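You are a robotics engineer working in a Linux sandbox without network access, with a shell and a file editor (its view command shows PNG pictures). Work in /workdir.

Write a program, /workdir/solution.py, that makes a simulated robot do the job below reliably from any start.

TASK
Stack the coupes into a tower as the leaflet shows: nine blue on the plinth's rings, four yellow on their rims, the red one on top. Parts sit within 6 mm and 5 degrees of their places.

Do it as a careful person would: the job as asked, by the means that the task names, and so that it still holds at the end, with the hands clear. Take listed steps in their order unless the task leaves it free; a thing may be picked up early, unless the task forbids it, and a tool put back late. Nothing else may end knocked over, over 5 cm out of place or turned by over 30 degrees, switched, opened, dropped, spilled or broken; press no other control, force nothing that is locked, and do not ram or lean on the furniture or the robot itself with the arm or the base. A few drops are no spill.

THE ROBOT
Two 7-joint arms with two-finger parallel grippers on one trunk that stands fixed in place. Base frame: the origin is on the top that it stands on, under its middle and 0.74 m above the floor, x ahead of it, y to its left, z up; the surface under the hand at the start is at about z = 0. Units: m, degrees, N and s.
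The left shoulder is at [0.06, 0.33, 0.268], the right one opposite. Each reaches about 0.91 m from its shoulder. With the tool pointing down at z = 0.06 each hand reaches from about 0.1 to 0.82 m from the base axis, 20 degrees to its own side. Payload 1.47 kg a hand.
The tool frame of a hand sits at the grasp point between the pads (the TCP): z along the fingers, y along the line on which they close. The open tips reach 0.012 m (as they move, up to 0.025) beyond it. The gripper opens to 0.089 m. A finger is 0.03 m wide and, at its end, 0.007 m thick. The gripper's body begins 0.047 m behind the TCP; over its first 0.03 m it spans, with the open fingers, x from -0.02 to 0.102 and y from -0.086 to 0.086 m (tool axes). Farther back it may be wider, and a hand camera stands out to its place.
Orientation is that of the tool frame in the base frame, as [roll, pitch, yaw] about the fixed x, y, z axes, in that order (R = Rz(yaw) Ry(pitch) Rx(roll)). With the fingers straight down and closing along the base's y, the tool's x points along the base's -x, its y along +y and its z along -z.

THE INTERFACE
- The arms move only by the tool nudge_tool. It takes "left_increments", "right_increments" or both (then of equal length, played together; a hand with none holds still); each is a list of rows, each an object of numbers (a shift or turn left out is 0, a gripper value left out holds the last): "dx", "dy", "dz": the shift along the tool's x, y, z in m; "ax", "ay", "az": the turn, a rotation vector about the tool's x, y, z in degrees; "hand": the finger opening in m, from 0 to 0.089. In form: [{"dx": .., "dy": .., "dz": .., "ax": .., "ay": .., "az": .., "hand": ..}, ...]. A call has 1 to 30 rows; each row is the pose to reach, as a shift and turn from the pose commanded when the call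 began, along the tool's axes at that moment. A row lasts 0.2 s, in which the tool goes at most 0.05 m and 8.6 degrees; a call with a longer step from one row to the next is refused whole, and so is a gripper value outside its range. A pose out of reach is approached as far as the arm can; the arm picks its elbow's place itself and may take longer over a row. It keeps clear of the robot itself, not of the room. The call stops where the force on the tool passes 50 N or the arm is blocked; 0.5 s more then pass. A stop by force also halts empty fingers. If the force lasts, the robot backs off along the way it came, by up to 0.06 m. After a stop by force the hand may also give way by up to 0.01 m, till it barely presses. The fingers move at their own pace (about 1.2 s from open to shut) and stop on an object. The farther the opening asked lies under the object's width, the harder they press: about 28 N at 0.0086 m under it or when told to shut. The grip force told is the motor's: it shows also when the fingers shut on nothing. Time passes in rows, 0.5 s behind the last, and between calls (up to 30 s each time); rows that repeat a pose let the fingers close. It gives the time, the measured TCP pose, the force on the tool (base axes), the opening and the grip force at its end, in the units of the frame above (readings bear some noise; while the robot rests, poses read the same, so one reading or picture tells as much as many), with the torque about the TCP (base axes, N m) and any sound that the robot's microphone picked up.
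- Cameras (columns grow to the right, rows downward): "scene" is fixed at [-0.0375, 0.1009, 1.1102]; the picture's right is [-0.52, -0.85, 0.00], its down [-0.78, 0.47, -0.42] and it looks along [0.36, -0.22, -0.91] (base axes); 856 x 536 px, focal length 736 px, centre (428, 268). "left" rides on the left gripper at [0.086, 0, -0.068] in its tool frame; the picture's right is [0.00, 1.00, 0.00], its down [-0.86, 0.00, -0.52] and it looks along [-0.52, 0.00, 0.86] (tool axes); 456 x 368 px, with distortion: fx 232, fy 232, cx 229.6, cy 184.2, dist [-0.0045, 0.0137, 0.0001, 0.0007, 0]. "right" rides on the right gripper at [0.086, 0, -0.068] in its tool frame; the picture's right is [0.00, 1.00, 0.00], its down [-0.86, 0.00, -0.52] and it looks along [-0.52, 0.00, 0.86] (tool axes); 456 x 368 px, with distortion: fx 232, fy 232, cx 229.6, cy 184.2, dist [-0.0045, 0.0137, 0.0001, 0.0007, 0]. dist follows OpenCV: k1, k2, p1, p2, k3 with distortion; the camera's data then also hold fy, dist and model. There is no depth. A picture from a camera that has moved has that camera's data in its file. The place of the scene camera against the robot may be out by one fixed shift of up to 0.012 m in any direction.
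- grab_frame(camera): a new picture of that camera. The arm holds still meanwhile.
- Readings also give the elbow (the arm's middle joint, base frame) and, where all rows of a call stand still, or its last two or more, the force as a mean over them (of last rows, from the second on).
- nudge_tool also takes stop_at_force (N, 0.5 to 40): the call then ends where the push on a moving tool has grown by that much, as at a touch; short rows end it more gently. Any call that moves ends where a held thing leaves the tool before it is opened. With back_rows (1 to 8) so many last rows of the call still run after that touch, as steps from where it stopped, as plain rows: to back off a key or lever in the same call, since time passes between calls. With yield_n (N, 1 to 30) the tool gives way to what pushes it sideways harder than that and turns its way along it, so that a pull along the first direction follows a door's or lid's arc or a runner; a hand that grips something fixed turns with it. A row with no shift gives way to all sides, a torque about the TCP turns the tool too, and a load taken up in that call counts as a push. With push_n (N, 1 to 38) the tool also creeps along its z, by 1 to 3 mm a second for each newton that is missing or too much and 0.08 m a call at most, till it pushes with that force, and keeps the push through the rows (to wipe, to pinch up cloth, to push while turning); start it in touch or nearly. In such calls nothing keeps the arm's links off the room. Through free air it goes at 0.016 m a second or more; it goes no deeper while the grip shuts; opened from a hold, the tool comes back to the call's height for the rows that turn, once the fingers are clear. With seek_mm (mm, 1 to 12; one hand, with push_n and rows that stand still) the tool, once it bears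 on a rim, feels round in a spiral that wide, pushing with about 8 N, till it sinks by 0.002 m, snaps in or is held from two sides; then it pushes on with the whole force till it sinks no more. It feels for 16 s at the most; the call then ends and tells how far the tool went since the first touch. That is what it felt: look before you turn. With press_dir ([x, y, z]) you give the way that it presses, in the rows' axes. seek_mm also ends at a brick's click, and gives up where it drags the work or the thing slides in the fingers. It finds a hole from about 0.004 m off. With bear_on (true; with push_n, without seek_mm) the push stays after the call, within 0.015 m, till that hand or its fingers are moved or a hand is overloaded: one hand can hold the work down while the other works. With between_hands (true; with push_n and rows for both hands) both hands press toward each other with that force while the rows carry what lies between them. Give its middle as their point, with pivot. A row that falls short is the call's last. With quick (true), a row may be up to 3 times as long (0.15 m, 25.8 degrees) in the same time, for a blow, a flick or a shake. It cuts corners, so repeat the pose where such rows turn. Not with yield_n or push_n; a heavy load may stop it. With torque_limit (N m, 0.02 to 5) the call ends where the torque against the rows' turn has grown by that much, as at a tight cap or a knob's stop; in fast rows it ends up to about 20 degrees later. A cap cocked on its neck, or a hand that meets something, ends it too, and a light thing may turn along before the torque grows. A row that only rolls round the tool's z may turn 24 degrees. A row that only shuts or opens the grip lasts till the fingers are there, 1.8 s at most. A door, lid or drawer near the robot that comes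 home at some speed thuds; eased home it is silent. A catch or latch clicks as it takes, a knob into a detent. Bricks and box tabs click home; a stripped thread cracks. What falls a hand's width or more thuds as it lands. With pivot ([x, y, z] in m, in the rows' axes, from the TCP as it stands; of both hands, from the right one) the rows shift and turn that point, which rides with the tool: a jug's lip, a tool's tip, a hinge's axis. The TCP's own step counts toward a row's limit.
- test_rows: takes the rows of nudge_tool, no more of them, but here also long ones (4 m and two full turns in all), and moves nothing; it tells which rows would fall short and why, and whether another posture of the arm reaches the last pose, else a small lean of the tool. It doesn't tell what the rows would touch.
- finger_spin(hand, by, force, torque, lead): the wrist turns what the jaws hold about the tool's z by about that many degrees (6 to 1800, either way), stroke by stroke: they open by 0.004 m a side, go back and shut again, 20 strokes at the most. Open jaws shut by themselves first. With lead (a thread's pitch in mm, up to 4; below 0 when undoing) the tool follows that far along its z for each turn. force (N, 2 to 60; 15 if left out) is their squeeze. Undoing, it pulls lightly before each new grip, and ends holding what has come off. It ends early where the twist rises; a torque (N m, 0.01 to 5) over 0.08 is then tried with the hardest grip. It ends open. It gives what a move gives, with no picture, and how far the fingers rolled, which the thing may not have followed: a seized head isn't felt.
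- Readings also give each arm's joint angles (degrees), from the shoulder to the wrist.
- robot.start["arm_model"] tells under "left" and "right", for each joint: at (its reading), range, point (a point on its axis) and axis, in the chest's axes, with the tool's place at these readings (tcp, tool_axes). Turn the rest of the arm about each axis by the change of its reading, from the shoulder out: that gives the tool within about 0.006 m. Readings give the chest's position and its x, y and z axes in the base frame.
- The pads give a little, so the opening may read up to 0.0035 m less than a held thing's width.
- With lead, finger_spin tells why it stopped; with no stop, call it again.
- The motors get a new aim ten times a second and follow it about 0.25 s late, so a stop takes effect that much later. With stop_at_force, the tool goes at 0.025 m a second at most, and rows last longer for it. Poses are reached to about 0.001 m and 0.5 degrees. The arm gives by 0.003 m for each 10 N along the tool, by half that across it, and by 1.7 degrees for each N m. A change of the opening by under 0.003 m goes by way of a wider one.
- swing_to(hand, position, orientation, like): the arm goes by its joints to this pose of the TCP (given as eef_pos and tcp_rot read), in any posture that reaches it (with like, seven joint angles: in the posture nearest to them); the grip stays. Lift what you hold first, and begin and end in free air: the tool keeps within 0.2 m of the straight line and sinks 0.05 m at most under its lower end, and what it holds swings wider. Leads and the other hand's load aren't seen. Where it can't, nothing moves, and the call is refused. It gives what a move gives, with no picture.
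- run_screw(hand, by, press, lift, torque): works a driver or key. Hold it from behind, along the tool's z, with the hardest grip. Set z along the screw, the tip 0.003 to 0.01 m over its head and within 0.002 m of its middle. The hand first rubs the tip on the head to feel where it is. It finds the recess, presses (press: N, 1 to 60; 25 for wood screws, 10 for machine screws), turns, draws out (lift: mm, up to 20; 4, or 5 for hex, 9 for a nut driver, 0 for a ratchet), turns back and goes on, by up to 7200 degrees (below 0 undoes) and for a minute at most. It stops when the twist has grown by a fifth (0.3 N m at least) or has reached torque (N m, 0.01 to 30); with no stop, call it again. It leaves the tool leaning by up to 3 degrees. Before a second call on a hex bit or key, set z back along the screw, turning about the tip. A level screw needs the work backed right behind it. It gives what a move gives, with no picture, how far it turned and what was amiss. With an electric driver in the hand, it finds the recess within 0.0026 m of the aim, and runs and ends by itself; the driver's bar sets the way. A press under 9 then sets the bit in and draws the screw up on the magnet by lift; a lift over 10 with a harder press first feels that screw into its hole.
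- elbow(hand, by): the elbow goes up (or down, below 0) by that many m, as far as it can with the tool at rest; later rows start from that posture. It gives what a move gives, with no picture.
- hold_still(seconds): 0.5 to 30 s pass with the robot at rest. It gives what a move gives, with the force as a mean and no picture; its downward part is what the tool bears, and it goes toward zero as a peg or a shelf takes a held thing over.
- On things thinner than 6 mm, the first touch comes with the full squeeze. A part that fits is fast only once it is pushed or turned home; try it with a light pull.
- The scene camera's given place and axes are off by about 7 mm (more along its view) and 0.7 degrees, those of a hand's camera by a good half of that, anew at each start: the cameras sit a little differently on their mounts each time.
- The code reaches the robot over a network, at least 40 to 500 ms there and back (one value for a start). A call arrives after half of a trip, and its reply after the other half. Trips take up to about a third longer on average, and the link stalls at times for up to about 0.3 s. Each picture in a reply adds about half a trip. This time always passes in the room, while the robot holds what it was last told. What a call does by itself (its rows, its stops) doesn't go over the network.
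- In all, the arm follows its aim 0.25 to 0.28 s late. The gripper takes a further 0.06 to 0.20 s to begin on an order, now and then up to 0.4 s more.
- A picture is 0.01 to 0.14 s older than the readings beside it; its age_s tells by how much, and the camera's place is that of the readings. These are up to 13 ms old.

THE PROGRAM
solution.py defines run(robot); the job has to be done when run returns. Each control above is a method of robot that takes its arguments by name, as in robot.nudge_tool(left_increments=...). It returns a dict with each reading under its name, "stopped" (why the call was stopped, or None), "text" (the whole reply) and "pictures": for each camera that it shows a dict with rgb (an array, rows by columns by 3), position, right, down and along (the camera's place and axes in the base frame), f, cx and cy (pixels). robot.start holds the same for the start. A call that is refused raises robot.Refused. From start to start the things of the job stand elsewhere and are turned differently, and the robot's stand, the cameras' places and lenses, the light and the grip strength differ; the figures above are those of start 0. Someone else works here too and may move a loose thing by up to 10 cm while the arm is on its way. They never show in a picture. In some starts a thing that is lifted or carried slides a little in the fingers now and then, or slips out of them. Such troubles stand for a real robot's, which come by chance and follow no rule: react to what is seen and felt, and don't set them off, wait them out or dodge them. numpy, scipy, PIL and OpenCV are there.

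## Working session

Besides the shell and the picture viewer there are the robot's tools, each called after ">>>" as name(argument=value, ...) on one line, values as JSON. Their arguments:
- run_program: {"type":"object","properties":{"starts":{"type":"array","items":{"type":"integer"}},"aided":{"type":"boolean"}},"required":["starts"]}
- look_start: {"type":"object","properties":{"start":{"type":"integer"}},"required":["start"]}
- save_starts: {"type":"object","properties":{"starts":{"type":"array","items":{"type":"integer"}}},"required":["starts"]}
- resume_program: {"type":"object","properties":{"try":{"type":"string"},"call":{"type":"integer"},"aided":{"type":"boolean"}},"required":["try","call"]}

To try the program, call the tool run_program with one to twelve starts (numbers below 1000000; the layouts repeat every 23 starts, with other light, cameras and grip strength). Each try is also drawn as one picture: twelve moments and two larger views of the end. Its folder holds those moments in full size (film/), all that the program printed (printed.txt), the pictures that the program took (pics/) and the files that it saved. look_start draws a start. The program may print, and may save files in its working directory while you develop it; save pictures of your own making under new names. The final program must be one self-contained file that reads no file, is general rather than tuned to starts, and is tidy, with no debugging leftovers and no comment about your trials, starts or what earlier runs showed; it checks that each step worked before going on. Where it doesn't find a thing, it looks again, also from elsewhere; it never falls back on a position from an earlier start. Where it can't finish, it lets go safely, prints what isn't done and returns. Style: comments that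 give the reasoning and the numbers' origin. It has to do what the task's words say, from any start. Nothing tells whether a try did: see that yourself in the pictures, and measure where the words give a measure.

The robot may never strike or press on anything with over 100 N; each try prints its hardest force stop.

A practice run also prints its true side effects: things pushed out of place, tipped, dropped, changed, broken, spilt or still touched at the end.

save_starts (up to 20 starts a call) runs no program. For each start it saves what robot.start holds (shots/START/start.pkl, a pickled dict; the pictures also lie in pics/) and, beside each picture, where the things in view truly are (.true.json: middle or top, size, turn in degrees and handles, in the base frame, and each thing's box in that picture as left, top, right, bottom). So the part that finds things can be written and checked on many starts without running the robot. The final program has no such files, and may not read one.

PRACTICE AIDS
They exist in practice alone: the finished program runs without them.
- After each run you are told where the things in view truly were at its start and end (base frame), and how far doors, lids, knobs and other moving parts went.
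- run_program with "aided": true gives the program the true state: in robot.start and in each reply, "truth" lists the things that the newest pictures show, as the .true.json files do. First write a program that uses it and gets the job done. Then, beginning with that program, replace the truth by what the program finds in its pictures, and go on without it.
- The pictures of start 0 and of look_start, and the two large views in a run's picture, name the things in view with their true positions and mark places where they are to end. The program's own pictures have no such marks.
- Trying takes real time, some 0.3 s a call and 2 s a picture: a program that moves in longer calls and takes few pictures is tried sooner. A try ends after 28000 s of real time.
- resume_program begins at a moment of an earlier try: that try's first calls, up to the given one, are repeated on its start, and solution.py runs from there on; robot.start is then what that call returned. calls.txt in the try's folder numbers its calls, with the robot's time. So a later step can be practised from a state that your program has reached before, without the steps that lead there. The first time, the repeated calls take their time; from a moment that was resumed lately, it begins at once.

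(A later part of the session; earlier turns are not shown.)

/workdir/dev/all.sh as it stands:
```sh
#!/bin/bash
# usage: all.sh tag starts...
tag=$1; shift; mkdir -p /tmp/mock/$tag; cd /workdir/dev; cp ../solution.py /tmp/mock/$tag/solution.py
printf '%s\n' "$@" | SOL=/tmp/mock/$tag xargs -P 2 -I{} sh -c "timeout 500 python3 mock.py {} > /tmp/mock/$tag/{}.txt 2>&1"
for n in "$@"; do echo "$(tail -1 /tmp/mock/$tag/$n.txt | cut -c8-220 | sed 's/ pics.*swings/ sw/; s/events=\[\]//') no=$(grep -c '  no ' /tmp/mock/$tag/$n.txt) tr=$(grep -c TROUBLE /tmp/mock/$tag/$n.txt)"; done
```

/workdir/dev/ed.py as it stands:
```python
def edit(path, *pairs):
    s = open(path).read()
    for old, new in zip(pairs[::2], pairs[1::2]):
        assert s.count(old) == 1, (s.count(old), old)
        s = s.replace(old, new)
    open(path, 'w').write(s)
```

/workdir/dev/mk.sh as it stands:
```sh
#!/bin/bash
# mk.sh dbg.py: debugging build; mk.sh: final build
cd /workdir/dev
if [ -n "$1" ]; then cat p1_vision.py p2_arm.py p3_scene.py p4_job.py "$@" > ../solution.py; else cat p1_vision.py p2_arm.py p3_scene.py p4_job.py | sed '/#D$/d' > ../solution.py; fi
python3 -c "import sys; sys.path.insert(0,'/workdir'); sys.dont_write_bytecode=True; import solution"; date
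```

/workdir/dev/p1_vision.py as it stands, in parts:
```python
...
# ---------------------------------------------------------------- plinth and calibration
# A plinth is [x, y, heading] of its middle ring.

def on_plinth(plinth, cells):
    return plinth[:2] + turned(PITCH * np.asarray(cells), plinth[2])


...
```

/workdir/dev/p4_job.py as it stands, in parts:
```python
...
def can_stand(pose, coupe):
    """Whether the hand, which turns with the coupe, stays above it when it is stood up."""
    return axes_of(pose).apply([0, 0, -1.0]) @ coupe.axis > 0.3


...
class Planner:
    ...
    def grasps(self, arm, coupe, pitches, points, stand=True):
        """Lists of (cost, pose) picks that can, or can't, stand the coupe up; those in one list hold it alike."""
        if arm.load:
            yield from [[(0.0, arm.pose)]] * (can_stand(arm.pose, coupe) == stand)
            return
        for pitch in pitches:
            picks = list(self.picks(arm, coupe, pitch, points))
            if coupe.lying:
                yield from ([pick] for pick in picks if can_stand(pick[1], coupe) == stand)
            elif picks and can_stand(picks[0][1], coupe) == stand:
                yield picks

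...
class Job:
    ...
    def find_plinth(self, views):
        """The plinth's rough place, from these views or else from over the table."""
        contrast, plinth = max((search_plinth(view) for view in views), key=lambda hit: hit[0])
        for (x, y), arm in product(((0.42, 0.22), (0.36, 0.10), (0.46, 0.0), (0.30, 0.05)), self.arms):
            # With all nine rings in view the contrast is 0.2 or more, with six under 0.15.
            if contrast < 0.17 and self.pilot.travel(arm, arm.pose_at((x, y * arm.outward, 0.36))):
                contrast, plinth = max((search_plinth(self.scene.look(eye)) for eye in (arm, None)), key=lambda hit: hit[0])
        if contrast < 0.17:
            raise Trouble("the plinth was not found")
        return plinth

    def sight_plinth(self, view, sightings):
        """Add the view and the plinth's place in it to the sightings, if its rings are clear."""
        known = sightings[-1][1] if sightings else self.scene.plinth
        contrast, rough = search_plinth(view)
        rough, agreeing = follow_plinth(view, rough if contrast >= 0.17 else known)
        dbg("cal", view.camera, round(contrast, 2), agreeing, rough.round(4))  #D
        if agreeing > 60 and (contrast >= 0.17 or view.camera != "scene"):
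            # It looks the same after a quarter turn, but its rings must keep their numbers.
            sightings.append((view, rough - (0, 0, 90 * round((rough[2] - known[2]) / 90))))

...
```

```bash
cd /workdir/dev; cat mock.py
```

```text
"""Kinematic stand-in for the robot, to test the planner's logic offline."""
import sys, copy, types, time, os
sys.dont_write_bytecode = True
sys.path.insert(0, os.environ.get('SOL', '/workdir'))
os.environ.setdefault('OMP_NUM_THREADS','1'); os.environ.setdefault('OPENBLAS_NUM_THREADS','1')
import numpy as np, cv2
cv2.setNumThreads(1)
import c as C
import solution as S
from scipy.spatial.transform import Rotation as Rot
COL = {'blue': (0.12, 0.30, 0.66), 'yellow': (0.80, 0.56, 0.10), 'red': (0.70, 0.10, 0.14)}
BALL = S.circles([(np.sqrt(1 - z * z), z) for z in np.linspace(-1, 1, 7)], 12)
CAM = np.array([[0, 1, 0], [-0.857, 0, -0.515], [-0.515, 0, 0.857]])

CEN = [-.2,-.19,0,-.1,0,.1,.1,0,-.15,0,-.05,-.15,-.2,-.05,-.09,0,-.04,0,.1,-.1,.1,-.15,0]
import json
def layout(L):
    th = json.load(open('/workdir/dev/layouts.json')).get(str(L), [])
    for k in (L, L + 23, L + 46):
        if k < 63:
            for t in C.truth(k):
                if not any(t['name'] == o['name'] and np.linalg.norm(np.subtract(t['centre'], o['centre'])) < 0.03 for o in th): th.append(t)
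    return th

class Mock:
    class Refused(Exception): pass
    def __init__(self, n, slips=(), moves=(), seed=0, jitter=0, knocks=(), shove=None):
        self.knocks, self.shove = dict(knocks), shove
        self.rng = np.random.default_rng(seed + n)
        st = C.start(n); th = layout(n % 23)
        self.st = st; self.t = 0; self.events = []; self.carries = 0; self.slips = dict(slips); self.moves = set(moves); self.pics = 0; self.tests = 0; self.swings = 0
        pl = [t for t in th if 'plinth' in t['name']][0]; lf = [t for t in th if t['name'] == 'leaflet'][0]
        self.plinth = np.array([*pl['centre'][:2], (pl['yaw'] + 45) % 90 - 45]); self.mid = CEN[n % 23]
        self.leaflet = np.array([lf['centre'][0] - 0.0985, lf['centre'][1], (lf['yaw'] + 45) % 90 - 45])
        self.coupes = [S.Coupe(t['name'].split()[0], (*t['centre'][:2], 0)) for t in th if t['name'].endswith('coupe')]
        for col, cnt in S.COUNTS.items():
            have = [k for k in self.coupes if k.colour == col]
            for k in have[cnt:]: self.coupes.remove(k)
            for _ in range(cnt - len(have)): self.coupes.append(S.Coupe(col, self.free_place(np.array([0.3, self.mid]), 0.45)))
        for _ in range(jitter):
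            for k in list(self.coupes):
                self.coupes.remove(k); self.coupes.append(S.Coupe(k.colour, self.free_place(k.sole[:2], 0.1)))
        self.start = st
        self.arms = {s: S.Arm(self, s) for s in ('left', 'right')}
        self.q = {s: a.angles for s, a in self.arms.items()}
        self.pose = {s: a.pose.copy() for s, a in self.arms.items()}
        self.gap = {s: 0.089 for s in self.arms}; self.held = {s: None for s in self.arms}; self.force = {s: 0 for s in self.arms}
        self.rays = {}; self.travel = 0
        self.start = dict(st, pictures={c: self.render(c) for c in ('scene', 'left', 'right')})
    def free_place(self, near, within):
        while True:
            p = near + self.rng.uniform(-within, within, 2)
            if (np.linalg.norm(p - near) < within and 0.02 < p[0] < self.leaflet[0] - 0.04 and abs(p[1] - self.mid) < 0.5
                and min(np.linalg.norm(p - b) for b in ((.06, .33), (.06, -.33), (0, 0))) > 0.105
                and np.abs(S.turned(p - self.plinth[:2], -self.plinth[2])).max() > 0.15
                and all(np.linalg.norm(k.along(0.04)[:2] - p) > 0.083 for k in self.coupes)): return np.append(p, 0)
    def render(self, cam):
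        self.pics += 1
        p = {k: v for k, v in self.st['pictures'][cam].items() if k != 'rgb'}
        h, w = self.st['pictures'][cam]['rgb'].shape[:2]
        if cam != 'scene':
            R = S.axes_of(self.pose[cam]); p['position'] = (self.pose[cam][:3] + R.apply([0.086, 0, -0.068])).tolist()
            p['right'], p['down'], p['along'] = R.apply(CAM / np.linalg.norm(CAM, axis=1, keepdims=True)).tolist()
        if cam not in self.rays:
            uv = np.stack(np.meshgrid(np.arange(w), np.arange(h)), -1).reshape(-1, 1, 2).astype(float)
            self.rays[cam] = S.at_height(cv2.undistortPoints(uv, C.K(p), C.D(p)).reshape(h, w, 2), 1).astype(np.float32)
        d = self.rays[cam] @ C.Rc(p).astype(np.float32); o = np.float32(p['position'])
        img = np.full((h, w, 3), 0.75, np.float32)
        t = -o[2] / np.minimum(d[..., 2], -1e-3); img[(np.abs(o[1] + t * d[..., 1] - self.mid) > 0.63) | (o[0] + t * d[..., 0] < -0.12)] = 0.35
        t = (0.012 - o[2]) / np.minimum(d[..., 2], -1e-3); xy = S.turned(o[:2] + t[..., None] * d[..., :2] - self.plinth[:2], -self.plinth[2])
        on = np.abs(xy).max(-1) < 0.105
        rr = np.linalg.norm(xy[on] - np.clip(np.round(xy[on] / 0.062), -1, 1) * 0.062, axis=-1); px = t[on] / p['f']
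        img[on] = 0.16 + np.clip((0.0008 - np.abs(rr - 0.0256)) / px + 0.5, 0, 1)[:, None] * np.float32((0.5, 0.45, 0.36))
        a = self.leaflet[2]; up = np.append(S.unit(a) * 0.5, 0.866); ac = np.append(S.unit(a + 90), 0); n = np.cross(up, ac); o0 = np.append(self.leaflet[:2], 0)
        t = ((o0 - o) @ n) / (d @ n + 1e-9); P = o + t[..., None] * d - o0
        row = np.floor(15.5 - P @ up / 0.02).astype(int); col = np.floor(10.5 - P @ ac / 0.02).astype(int)
        on = (t > 0) & (row >= 0) & (row < 15) & (col >= 0) & (col < 21)
        img[on] = np.array([[0.2 + 0.3 * '#+.'.index(m) for m in r] for r in S.LEAFLET])[row[on], col[on], None]
        v = types.SimpleNamespace(position=o, axes=C.Rc(p), focal=np.array([p['f'], p.get('fy', p['f'])]), centre=np.array([p['cx'], p['cy']]), dist=C.D(p))
        def paint(part, colour, alpha):
            if ((part - o) @ v.axes[2]).min() < 0.01: return
            px = S.View.project(v, part); lo = np.clip(px.min(0).astype(int) - 2, 0, (w, h)); hi = np.clip(px.max(0).astype(int) + 3, 0, (w, h))
            if (hi - lo).min() < 2: return
            m = np.zeros(((hi[1] - lo[1]) * 4, (hi[0] - lo[0]) * 4), np.uint8)
            cv2.fillConvexPoly(m, cv2.convexHull(np.round(((px - lo + 0.5) * 4 - 0.5) * 4).astype(np.int32)), 255, shift=2)
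            m = cv2.resize(m, tuple(hi - lo), interpolation=cv2.INTER_AREA)[..., None] / 255 * alpha
            sub = img[lo[1]:hi[1], lo[0]:hi[0]]; sub += m * (np.float32(colour) - sub)
        balls = [b for b in np.vstack([S.POLE] + [a.bulk(self.q[s])[:32 if s == cam else 36] for s, a in self.arms.items()]) if np.linalg.norm(b[:3] - o) > b[3] + 0.03]
        for k in sorted(self.coupes + balls, key=lambda k: -np.linalg.norm((k[:3] if isinstance(k, np.ndarray) else k.along(0.05)) - o)):
            if isinstance(k, np.ndarray):
                paint(k[:3] + BALL * min(k[3] - 0.006, 0.065), (0.55,) * 3, 1); continue
            bowl, foot, stem = k.parts(48)
            for part, al in ((foot, 0.9), (stem, 0.7), (bowl, 0.75)): paint(part, COL[k.colour], al)
        if cam != 'scene':
            for part in S.hand_corners(self.pose[cam], self.gap[cam])[:2]: paint(part, (0.08,) * 3, 1)
            img[int(0.85 * h):] = 0.1
        img = cv2.GaussianBlur(img, (0, 0), 0.6) + self.rng.normal(0, 0.004, img.shape).astype(np.float32)
        p['rgb'] = np.clip(img * 255, 0, 255).astype(np.uint8); p['age_s'] = 0.05
        if os.environ.get('PICS'): cv2.imwrite('/tmp/mock_%03d_%s.png' % (self.pics, cam), p['rgb'][..., ::-1])
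        return p
    def reply(self, stopped=None):
        r = {'t': round(self.t, 1), 'stopped': stopped, 'text': stopped or '', 'pictures': {}}
        for s in self.arms:
            r.update({s + '_eef_pos': (self.pose[s][:3] + self.rng.normal(0, 0.0002, 3)).tolist(), s + '_tcp_rot': S.wrap(self.pose[s][3:]).tolist(), s + '_joint angles': self.q[s].tolist(),
                      s + '_finger_gap': self.gap[s], s + '_grip_force': self.force[s], s + '_wrist_force': [0, 0, 0]})
        return r
    def grab_frame(self, camera): self.t += 0.15; return {'pictures': {camera: self.render(camera)}}
    def hold_still(self, seconds): self.t += seconds; return self.reply()
    def goals(self, side, rows):
        p0 = self.pose[side]; R0 = S.axes_of(p0); out = []; last = p0
        for r in rows:
            e = (R0 * Rot.from_rotvec([r.get(k, 0) for k in ('ax', 'ay', 'az')], degrees=True)).as_euler('xyz', degrees=True)
            last = np.append(p0[:3] + R0.apply([r.get(k, 0) for k in ('dx', 'dy', 'dz')]), last[3:] + S.wrap(e - last[3:])); out.append(last)
        return out
    def selfhit(self, side, q, pose):
        if q is None or self.arms[side].slack(q) < 0: return 'joint'
        o = 'left' if side == 'right' else 'right'; mine = self.arms[side].bulk(q); his = self.arms[o].bulk(self.q[o])
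        if S.between(mine[S.SWINGING], his) < 0 or S.clearance(pose, his) < -0.003: return 'other arm'
        if S.between(mine[S.SWINGING], S.POLE) < 0 or S.clearance(pose, S.POLE) < -0.003: return 'pole'
        if S.between(mine[S.WRIST], mine[S.TRUNK]) < 0 or S.clearance(pose, mine[S.TRUNK]) < -0.003: return 'own trunk'
    def test_rows(self, **k):
        self.tests += 1; self.t += 0.5
        side = 'left' if 'left_increments' in k else 'right'; rows = k[side + '_increments']; assert len(rows) <= 30
        q = self.q[side]; g = np.vstack([self.pose[side]] + self.goals(side, rows))
        if np.linalg.norm(np.diff(g[:, :3], axis=0), axis=1).sum() > 4: raise self.Refused('long')
        for pose in S.eased(g, 0.04):
            q = self.arms[side].solve(pose, q); why = self.selfhit(side, q, pose)
            if why: return {'text': 'would fall short: %s at %s' % (why, pose.round(2))}
        return {'text': 'every row is in reach'}
    def swing_to(self, hand, position, orientation, like):
        self.t += 1.5; self.swings += 1; self.q[hand] = self.arms[hand].solve(self.pose[hand], np.array(like)); return self.reply()
    def support(self, k):
        z = 0.012 if np.abs(S.turned(k.sole[:2] - self.plinth[:2], -self.plinth[2])).max() < 0.105 else 0
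        return max([z] + [o.sole[2] + 0.078 for o in self.coupes if o is not k and o.tilt < 5 and np.linalg.norm(o.sole[:2] - k.sole[:2]) < 0.05 and o.sole[2] + 0.06 < k.sole[2]])
    def lay(self, k):
        """Put it on its side somewhere near."""
        self.coupes.remove(k); p = self.free_place(k.sole[:2], 0.2); self.coupes.append(k)
        k.axes = Rot.from_euler('yz', [86.7, self.rng.uniform(-180, 180)], degrees=True); k.sole = p + (0, 0, 0.024) - 0.039 * k.axis * (1, 1, 0)
    def note(self, what):
        if what[:30] not in [e[:30] for e in self.events[-2:]]: self.events.append(what); print('  MOCK EVENT', what)
    def knock(self, kind):
        on = [k for k in self.coupes if k.sole[2] > 0.005 and k.tilt < 5 and k not in self.held.values()]
        top = [k for k in on if not any(np.linalg.norm(o.sole[:2] - k.sole[:2]) < 0.05 and o.sole[2] > k.sole[2] + 0.05 for o in on)]
        for _ in range(2 if kind == 'two' else 1):
            if not top: return
            k = top.pop(self.rng.integers(len(top))); print('  MOCK knock', kind, k.colour, k.sole.round(3))
            if kind == 'shift':
                for _ in range(50):
                    p = k.sole + np.append(S.unit(self.rng.uniform(0, 360)) * self.rng.uniform(0.007, 0.012), 0)
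                    if all(np.linalg.norm(o.sole - p) > 0.0565 for o in on if o is not k): k.sole = p; break
            else: self.lay(k)
    def grip(self, side, want):
        pose = self.pose[side]; R = S.axes_of(pose); k = self.held[side]
        if k is not None and want > 0.056:
            self.held[side] = None; low = k.shell()[:, 2].min(); sup = self.support(k)
            if k.tilt < 15 and low - sup < 0.02: k.axes = Rot.identity(); k.sole[2] = sup
            elif abs(k.tilt - 90) < 12 and low - sup < 0.005: pass
            else: self.note('dropped %.3f tilt %.0f' % (low - sup, k.tilt)); self.lay(k)
        if self.held[side] is None:
            self.gap[side] = want; self.force[side] = 0
            for k in self.coupes:
                loc = R.apply(k.along(0.068) - pose[:3], inverse=True)
                if want < 0.056 and abs(k.axis @ R.apply([0, 1, 0])) < 0.2 and abs(loc[0]) < 0.016 and abs(loc[1]) < 0.014 and -0.016 < loc[2] < 0.024:
                    k.sole = k.sole - R.apply([0, loc[1], 0]); self.held[side] = k; self.gap[side] = 0.0555; self.force[side] = 28; self.carries += 1; self.travel = 0
                    self.slip_at = self.rng.uniform(0.05, 0.3)
    def nudge_tool(self, stop_at_force=None, **k):
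        side = 'left' if 'left_increments' in k else 'right'; rows = k[side + '_increments']; assert 0 < len(rows) <= 30
        arm = self.arms[side]; self.t += 0.7; goals = self.goals(side, rows)
        for a, b in zip([self.pose[side]] + goals, goals):
            if np.linalg.norm(a[:3] - b[:3]) > 0.0501 or np.degrees((S.axes_of(a).inv() * S.axes_of(b)).magnitude()) > 8.61: raise self.Refused('long row')
        if self.shove and self.held[side] is not None:
            self.plinth[:2] += self.shove; self.shove = None
            for k in list(self.coupes):
                if k is not self.held[side] and np.abs(S.turned(k.sole[:2] - self.plinth[:2], -self.plinth[2])).max() < 0.14:
                    self.coupes.remove(k); k.sole = self.free_place(k.sole[:2], 0.3); self.coupes.append(k)
        if self.carries in self.moves and self.held[side] is None and goals[-1][2] < 0.13 and not stop_at_force and len(rows) > 6:
            k = sorted(self.coupes, key=lambda k: np.linalg.norm(k.sole[:2] - goals[-1][:2]))[self.rng.integers(3)]
            if k.sole[2] < 0.005:
                self.moves.discard(self.carries); self.coupes.remove(k); k.sole = self.free_place(k.sole[:2], 0.1); self.coupes.append(k); print('  MOCK moved', k.colour, k.sole.round(3))
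        for row, goal in zip(rows, goals):
            self.t += 0.2
            if 'hand' in row: self.grip(side, row['hand'])
            n = int(np.linalg.norm(goal[:3] - self.pose[side][:3]) / (0.001 if stop_at_force else 0.02)) + 1
            for pose in np.linspace(self.pose[side], goal, n + 1)[1:]:
                q = arm.solve(pose, self.q[side]); why = self.selfhit(side, q, pose) if not stop_at_force else None
                if why: self.note('fell short: ' + why + str(pose.round(2))); return self.reply()
                h = self.held[side]; others = [o.shell() for o in self.coupes if o is not h and np.linalg.norm(o.sole - pose[:3]) < 0.3]
                pts = np.vstack(others + [S.leaflet_sheet(self.leaflet, 0.02)])
                hit = 'hand' if S.clearance(pose, pts, S.hand_boxes(self.gap[side])) <= 0 or S.hand_corners(pose, self.gap[side])[..., 2].min() < 0 else None
                if h is not None:
                    new = S.carried(h, self.pose[side], pose); low = new.shell()[:, 2].min() - 0.002
                    if low < self.support(h) - 0.0003 and pose[2] < self.pose[side][2] - 1e-4:
                        if not stop_at_force: self.note('held rams support')
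                        return self.reply('touch')
                    if new.clearance(pts) <= 0 and np.linalg.norm(new.shell()[::3, None] - pts, axis=-1).min() < 0.002: hit = 'held'
                if hit:
                    self.note('%s hits something at %s guarded=%s' % (hit, pose.round(3), stop_at_force)); return self.reply('the force on the tool passed its limit')
                b = arm.bulk(q)[S.SWINGING]; room = np.minimum(0.64 + b[:, 1] - self.mid - b[:, 3], np.maximum(0.65 - b[:, 1] + self.mid, 0.22 - b[:, 0]) - b[:, 3]).min()
                if S.between(b, pts) < 0: self.note('arm hits things %s' % side)
                if room < 0 and self.t > 12: self.note('wall %s %.3f' % (side, room))
                if h is not None:
                    h.sole, h.axes = new.sole, new.axes; self.travel += np.linalg.norm(pose[:3] - self.pose[side][:3])
                self.pose[side], self.q[side] = pose, q
                if h is not None and self.carries in self.slips and self.travel > self.slip_at:
                    kind = self.slips.pop(self.carries); print('  MOCK slip', kind, h.sole.round(3))
                    if kind == 'slide':
                        ax = h.axes.apply(S.axes_of(pose).apply([0, 1, 0]), inverse=True); m = h.moved([0, 0, -0.004, *(ax[:2] * self.rng.uniform(-10, 10))]); h.sole, h.axes = m.sole, m.axes
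                    else:
                        self.held[side] = None; self.gap[side] = 0.04; self.force[side] = 0
                        if kind == 'lie': self.lay(h)
                        else:
                            self.coupes.remove(h); h.sole = self.free_place(h.sole[:2], 0.2); self.coupes.append(h); h.axes = Rot.identity()
                            if kind == 'flip': h.axes = Rot.from_euler('x', 180, degrees=True); h.sole[2] = 0.078
                        if self.carries in self.knocks: self.knock(self.knocks.pop(self.carries))
                        return self.reply('what the hand held has left it')
        return self.reply()
    def verdict(self):
        slots = [(0, c, 'blue') for c in S.RINGS] + [(1, c / 2, 'yellow') for c in S.RINGS if c.all()] + [(2, np.zeros(2), 'red')]
        errs = [min(np.linalg.norm(k.sole - S.at_height(S.on_plinth(self.plinth, c), 0.012 + 0.078 * l)) + (k.tilt > 5) for k in self.coupes if k.colour == col) for l, c, col in slots]
        return '%s done=%d worst=%.1f carries=%d t=%d pics=%d tests=%d swings=%d events=%s' % ('OK ' if max(errs) < 0.006 and not self.events else 'BAD', sum(e < 0.006 for e in errs), max(errs) * 1000, self.carries, self.t, self.pics, self.tests, self.swings, self.events)

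def one(n, **k):
    m = Mock(n, **k); t0 = time.time()
    S.Recorder.save = lambda self: None
    try: S.run(m)
    except Exception:
        import traceback; traceback.print_exc(file=sys.stdout); m.events.append('CRASH')
    print('RESULT', n, m.verdict(), 'cpu %d' % (time.time() - t0), flush=True)

if __name__ == '__main__':
    k = eval(os.environ.get('OPT', '{}'))
    for n in sys.argv[1:]: one(int(n), **k)
```

```bash
cd /workdir/dev; cat ed.py; python3 - <<'E'
from ed import edit
edit('p1_vision.py', '''def on_plinth(plinth, cells):''', '''# With all nine rings in view, search_plinth's contrast is mostly 0.2 or more; other things reach 0.18.
CLEAR_RINGS = 0.195


def on_plinth(plinth, cells):''')
edit('p4_job.py', '''            # With all nine rings in view the contrast is 0.2 or more, with six under 0.15.
            if contrast < 0.17 and''', '''            if contrast < CLEAR_RINGS and''',
'''        if contrast < 0.17:
''', '''        if contrast < CLEAR_RINGS:
''', "rough if contrast >= 0.17 else known", "rough if contrast >= CLEAR_RINGS else known", "(contrast >= 0.17 or", "(contrast >= CLEAR_RINGS or")
E
sed -i 's/^# A plinth is \[x, y, heading\] of its middle ring.$/&/' p1_vision.py; grep -n "CLEAR_RINGS" p*.py; ./mk.sh dbg.py; time ./all.sh a 0 1 2 3 4 5 6 7
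```

```text
def edit(path, *pairs):
    s = open(path).read()
    for old, new in zip(pairs[::2], pairs[1::2]):
        assert s.count(old) == 1, (s.count(old), old)
        s = s.replace(old, new)
    open(path, 'w').write(s)
p1_vision.py:196:CLEAR_RINGS = 0.195
p4_job.py:287:            if contrast < CLEAR_RINGS and self.pilot.travel(arm, arm.pose_at((x, y * arm.outward, 0.36))):
p4_job.py:289:        if contrast < CLEAR_RINGS:
p4_job.py:297:        rough, agreeing = follow_plinth(view, rough if contrast >= CLEAR_RINGS else known)
p4_job.py:299:        if agreeing > 60 and (contrast >= CLEAR_RINGS or view.camera != "scene"):
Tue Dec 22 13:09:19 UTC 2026
0 BAD done=0 worst=241.0 carries=0 t=85 sw=21 events=['CRASH'] cpu 11 no=0 tr=0
1 BAD done=0 worst=268.5 carries=0 t=78 sw=14 events=['CRASH'] cpu 12 no=1 tr=0
2 BAD done=0 worst=451.7 carries=0 t=53 sw=5 events=['CRASH'] cpu 10 no=0 tr=0
3 BAD done=0 worst=426.3 carries=0 t=64 sw=12 events=['CRASH'] cpu 10 no=2 tr=0
4 BAD done=0 worst=276.7 carries=0 t=53 sw=5 events=['CRASH'] cpu 11 no=0 tr=0
5 BAD done=0 worst=320.1 carries=0 t=52 sw=5 events=['CRASH'] cpu 11 no=1 tr=0
6 BAD done=0 worst=313.2 carries=0 t=58 sw=6 events=['CRASH'] cpu 12 no=0 tr=0
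7 BAD done=0 worst=423.6 carries=0 t=60 sw=10 events=['CRASH'] cpu 11 no=0 tr=0
real	0m48.701s
user	1m33.003s
sys	0m3.047s
```

```bash
cat /tmp/mock/a/0.txt
```

```text
[0] room: leaflet [ 0.51  -0.188  0.   ] walls [-0.808  0.412] 0.44
[0] home left [  0.34   0.23   0.36 180.     0.   -20.  ] [ 20.   -34.09   0.   125.88  -0.01  88.22  -0.  ]
[0] home right [  0.12  -0.68   0.36 180.     0.   -80.  ] [  4.13 -51.51 -50.   114.14 -37.77 101.8   38.57]
[11] cal left 0.28 212 [ 0.379  -0.195  -1.9959]
[14] cal left 0.19 202 [ 0.379  -0.195  -2.0006]
[17] cal left 0.26 211 [ 0.379  -0.195  -1.9989]
[17] room: leaflet [ 0.51  -0.188  0.   ] walls [-0.808  0.412] 0.44
[17] home left [  0.34   0.23   0.36 180.     0.   -20.  ] [ 20.   -34.09   0.   125.88  -0.01  88.22  -0.  ]
[17] home right [  0.12  -0.68   0.36 180.     0.   -80.  ] [  4.13 -51.51 -50.   114.14 -37.77 101.8   38.57]
[29] cal right 0.28 216 [ 0.379  -0.195  -2.0059]
[32] cal right 0.2 200 [ 0.379  -0.195  -1.9977]
[35] cal right 0.26 211 [ 0.379  -0.195  -2.0003]
[35] room: leaflet [ 0.51  -0.188  0.   ] walls [-0.808  0.412] 0.44
[42] cal scene 0.33 216 [ 0.379  -0.195  -2.0034]
[42] cal scene 0.33 216 [ 0.379  -0.195  -2.0032]
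[42] room: leaflet [ 0.51  -0.188  0.   ] walls [-0.816  0.424] 0.82
[42] home left [  0.36   0.28   0.36 180.     0.   -10.  ] [ 10.   -34.09   0.   125.88  -0.01  88.22  -0.  ]
[42] home right [  0.12  -0.68   0.36 180.     0.   -80.  ] [  4.13 -51.51 -50.   114.14 -37.77 101.8   38.57]
[42]   new blue [0.247 0.039 0.   ] scene 1.0
[42]   new blue [0.43  0.021 0.   ] scene 1.0
[42]   new blue [ 0.081 -0.202  0.   ] scene 1.0
[42]   new blue [ 0.519 -0.61   0.   ] scene 1.0
[42]   new blue [ 0.279 -0.388  0.   ] scene 1.0
[42]   new blue [0.221 0.147 0.   ] scene 1.0
[42]   new blue [ 0.451 -0.449  0.   ] scene 1.0
[42]   new blue [ 0.398 -0.612  0.   ] scene 1.0
[42]   new blue [0.46  0.186 0.   ] scene 1.0
[42]   new yellow [ 0.112 -0.112  0.   ] scene 1.0
[42]   new yellow [ 0.4   -0.353  0.   ] scene 1.0
[42]   new yellow [0.351 0.187 0.   ] scene 1.0
[42]   new red [ 0.209 -0.226  0.   ] scene 1.0
[42] front [1. 1.] [25.5 26.3 13.2 13.1] 
 [[0.3 0.9 0.9 0.9 0.9 0.9 0.9 0.9 0.9 0.2 0.9 0.9 0.9 0.3]
 [0.6 0.9 0.9 0.9 0.9 0.9 0.9 0.9 0.9 0.2 0.9 0.9 0.9 0.2]]
[42] plinth at [ 0.379  -0.195  -2.0003], rings fit to 0.03 mm; leaflet at [ 0.51  -0.188  0.   ]; middle -0.196
[43]   hint [ 0.177 -0.465] ['yellow']
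[53]   new yellow [ 0.152 -0.441  0.   ] right 1.0
[53] searched; missing [] 14
Traceback (most recent call last):
  File "/workdir/dev/mock.py", line 225, in one
    try: S.run(m)
         ~~~~~^^^
  File "/tmp/mock/a/solution.py", line 1942, in run
    Job(RECORDER).build()
    ~~~~~~~~~~~~~~~~~~~^^
  File "/tmp/mock/a/solution.py", line 1886, in build
    if not self.step():
           ~~~~~~~~~^^
  File "/tmp/mock/a/solution.py", line 1861, in step
    self.carry_out(move)
    ~~~~~~~~~~~~~~^^^^^^
  File "/tmp/mock/a/solution.py", line 1801, in carry_out
    self.deliver(move, ways[1] if move.arm.load else self.fetch(move))
                                                     ~~~~~~~~~~^^^^^^
  File "/tmp/mock/a/solution.py", line 1690, in fetch
    scene.loose += [seen] * (share >= 0.5)
                   ~~~~~~~^~~~~~~~~~~~~~~~
TypeError: can't multiply sequence by non-int of type 'numpy.bool'
RESULT 0 BAD done=0 worst=241.0 carries=0 t=85 pics=14 tests=13 swings=21 events=['CRASH'] cpu 11
```

```bash
cd /workdir/dev; python3 - <<'E'
from ed import edit
edit('p4_job.py', '''        scene.loose += [seen] * (share >= 0.5)
''', '''        if share >= 0.5:
            scene.loose.append(seen)
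''', '''            yield from [[(0.0, arm.pose)]] * (can_stand(arm.pose, coupe) == stand)
            return
''', '''            if can_stand(arm.pose, coupe) == stand:
                yield [(0.0, arm.pose)]
            return
''')
E
./mk.sh dbg.py; time ./all.sh a 0 1 2 3 4 5 6 7
```

```text
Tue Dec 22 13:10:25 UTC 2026
0 OK  done=14 worst=0.3 carries=17 t=625 sw=53  cpu 46 no=17 tr=0
1 OK  done=14 worst=0.3 carries=16 t=552 sw=26  cpu 41 no=7 tr=0
2 OK  done=14 worst=0.4 carries=16 t=533 sw=16  cpu 38 no=1 tr=0
3 OK  done=14 worst=0.3 carries=15 t=585 sw=47  cpu 39 no=2 tr=0
4 OK  done=14 worst=0.3 carries=17 t=537 sw=10  cpu 43 no=4 tr=0
5 OK  done=14 worst=0.3 carries=15 t=543 sw=33  cpu 38 no=4 tr=0
6 OK  done=14 worst=0.3 carries=15 t=547 sw=35  cpu 37 no=0 tr=0
7 OK  done=14 worst=0.3 carries=16 t=548 sw=24  cpu 38 no=1 tr=0
real	2m46.672s
user	5m21.815s
sys	0m4.932s
```

```bash
cd /workdir/dev; nohup ./all.sh b 8 9 10 11 12 13 14 15 16 17 18 19 20 21 22 24 27 > /tmp/b.out 2>&1 &
sleep 1
```

```text
(no output)
```

>>> run_program(starts=[140,141,142,145,147,148,152,153,154,155,160,128], aided=true)

```text
start 140: the simulator could not run this start; take another

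start 141: the simulator could not run this start; take another

start 142: the simulator could not run this start; take another

start 145: the simulator could not run this start; take another

start 147: the simulator could not run this start; take another

start 148: the simulator could not run this start; take another

start 152: the simulator could not run this start; take another

start 153: the simulator could not run this start; take another

start 154: the simulator could not run this start; take another

start 155: the simulator could not run this start; take another

start 160: the simulator could not run this start; take another

start 128: the simulator could not run this start; take another
```

```bash
cat /tmp/b.out; ls -lt /workdir | head; ls -t /workdir/tries 2>/dev/null | head -20; df -h /workdir /tmp; free -m; ps aux --sort=-%cpu | head -5
```

```text
total 120
-rw-r--r--  1 agent agent 100364 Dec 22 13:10 solution.py
drwxr-xr-x  4 agent agent   4096 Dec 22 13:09 dev
drwxr-xr-x 26 agent agent   4096 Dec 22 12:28 runs
drwxr-xr-x 65 agent agent   4096 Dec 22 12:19 shots
drwxr-xr-x  2 agent agent   4096 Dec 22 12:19 pics
drwxr-xr-x  3 agent agent   4096 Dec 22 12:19 start0
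Filesystem      Size  Used Avail Use% Mounted on
/dev/vda        252G  2.0G   80G   3% /
/dev/vda        252G  2.0G   80G   3% /
               total        used        free      shared  buff/cache   available
Mem:            3984         752        3128          13         329        3232
Swap:              0           0           0
USER       PID %CPU %MEM    VSZ   RSS TTY      STAT START   TIME COMMAND
root         1  0.4  0.3  66844 13984 ?        S<Ll 12:19   0:13 /process_api --firecracker-init --addr 0.0.0.0:2024 --max-ws-buffer-size 32768 --block-local-connections --log-vsock-port 5002 --control-vsock-port 5001 --listen-vsock-port 2024 --tcp-readiness-only --auth-required
```

>>> run_program(starts=[140], aided=true)

```text
start 140: the program ran to its end; ended at 657 s after 364 calls; force stops 0; side effects: none; picture: runs/016_start140/film.png
truly, at the start (base frame, m): slate plinth middle [0.255, 0.024, 0.006], turned -177.0 degrees; blue coupe middle [0.315, 0.438, 0.039], turned -3.0 degrees; blue coupe middle [0.259, -0.152, 0.039], turned -43.0 degrees; blue coupe middle [0.302, -0.318, 0.039], turned 38.0 degrees; blue coupe middle [0.066, 0.106, 0.039], turned 82.0 degrees; blue coupe middle [0.447, -0.034, 0.039], turned -83.0 degrees; blue coupe middle [0.292, 0.223, 0.039], turned 158.0 degrees; blue coupe middle [0.581, -0.286, 0.039], turned -97.0 degrees; blue coupe middle [0.069, 0.209, 0.039], turned 37.0 degrees; blue coupe middle [0.186, -0.246, 0.039], turned -166.0 degrees; yellow coupe middle [0.433, 0.222, 0.039], turned -156.0 degrees; yellow coupe middle [0.095, -0.173, 0.039], turned -34.0 degrees; yellow coupe middle [0.507, 0.323, 0.039], turned 33.0 degrees; yellow coupe middle [0.41, -0.184, 0.039], turned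 -111.0 degrees; red coupe middle [0.401, 0.417, 0.039], turned 120.0 degrees; leaflet middle [0.625, 0.051, 0.133], turned -90.0 degrees
truly, at the end (base frame, m): slate plinth middle [0.255, 0.024, 0.006], turned -177.0 degrees; blue coupe middle [0.313, 0.089, 0.051], turned -69.0 degrees; blue coupe middle [0.253, 0.025, 0.051], turned -127.0 degrees; blue coupe middle [0.316, 0.029, 0.051], turned 97.0 degrees; blue coupe middle [0.193, 0.021, 0.051], turned 115.0 degrees; blue coupe middle [0.251, 0.087, 0.051], turned -96.0 degrees; blue coupe middle [0.191, 0.084, 0.051], turned 142.0 degrees; blue coupe middle [0.256, -0.037, 0.051], turned -57.0 degrees; blue coupe middle [0.195, -0.04, 0.051], turned 90.0 degrees; blue coupe middle [0.319, -0.034, 0.051], turned 153.0 degrees; yellow coupe middle [0.222, 0.054, 0.129], turned 152.0 degrees; yellow coupe middle [0.283, 0.058, 0.129], turned -35.0 degrees; yellow coupe middle [0.225, -0.007, 0.129], turned -25.0 degrees; yellow coupe middle [0.287, -0.005, 0.129], turned -70.0 degrees; red coupe middle [0.255, 0.025, 0.207], turned 62.0 degrees
Trouble: the yellow coupe is not where it was seen.
The tower stands.
```

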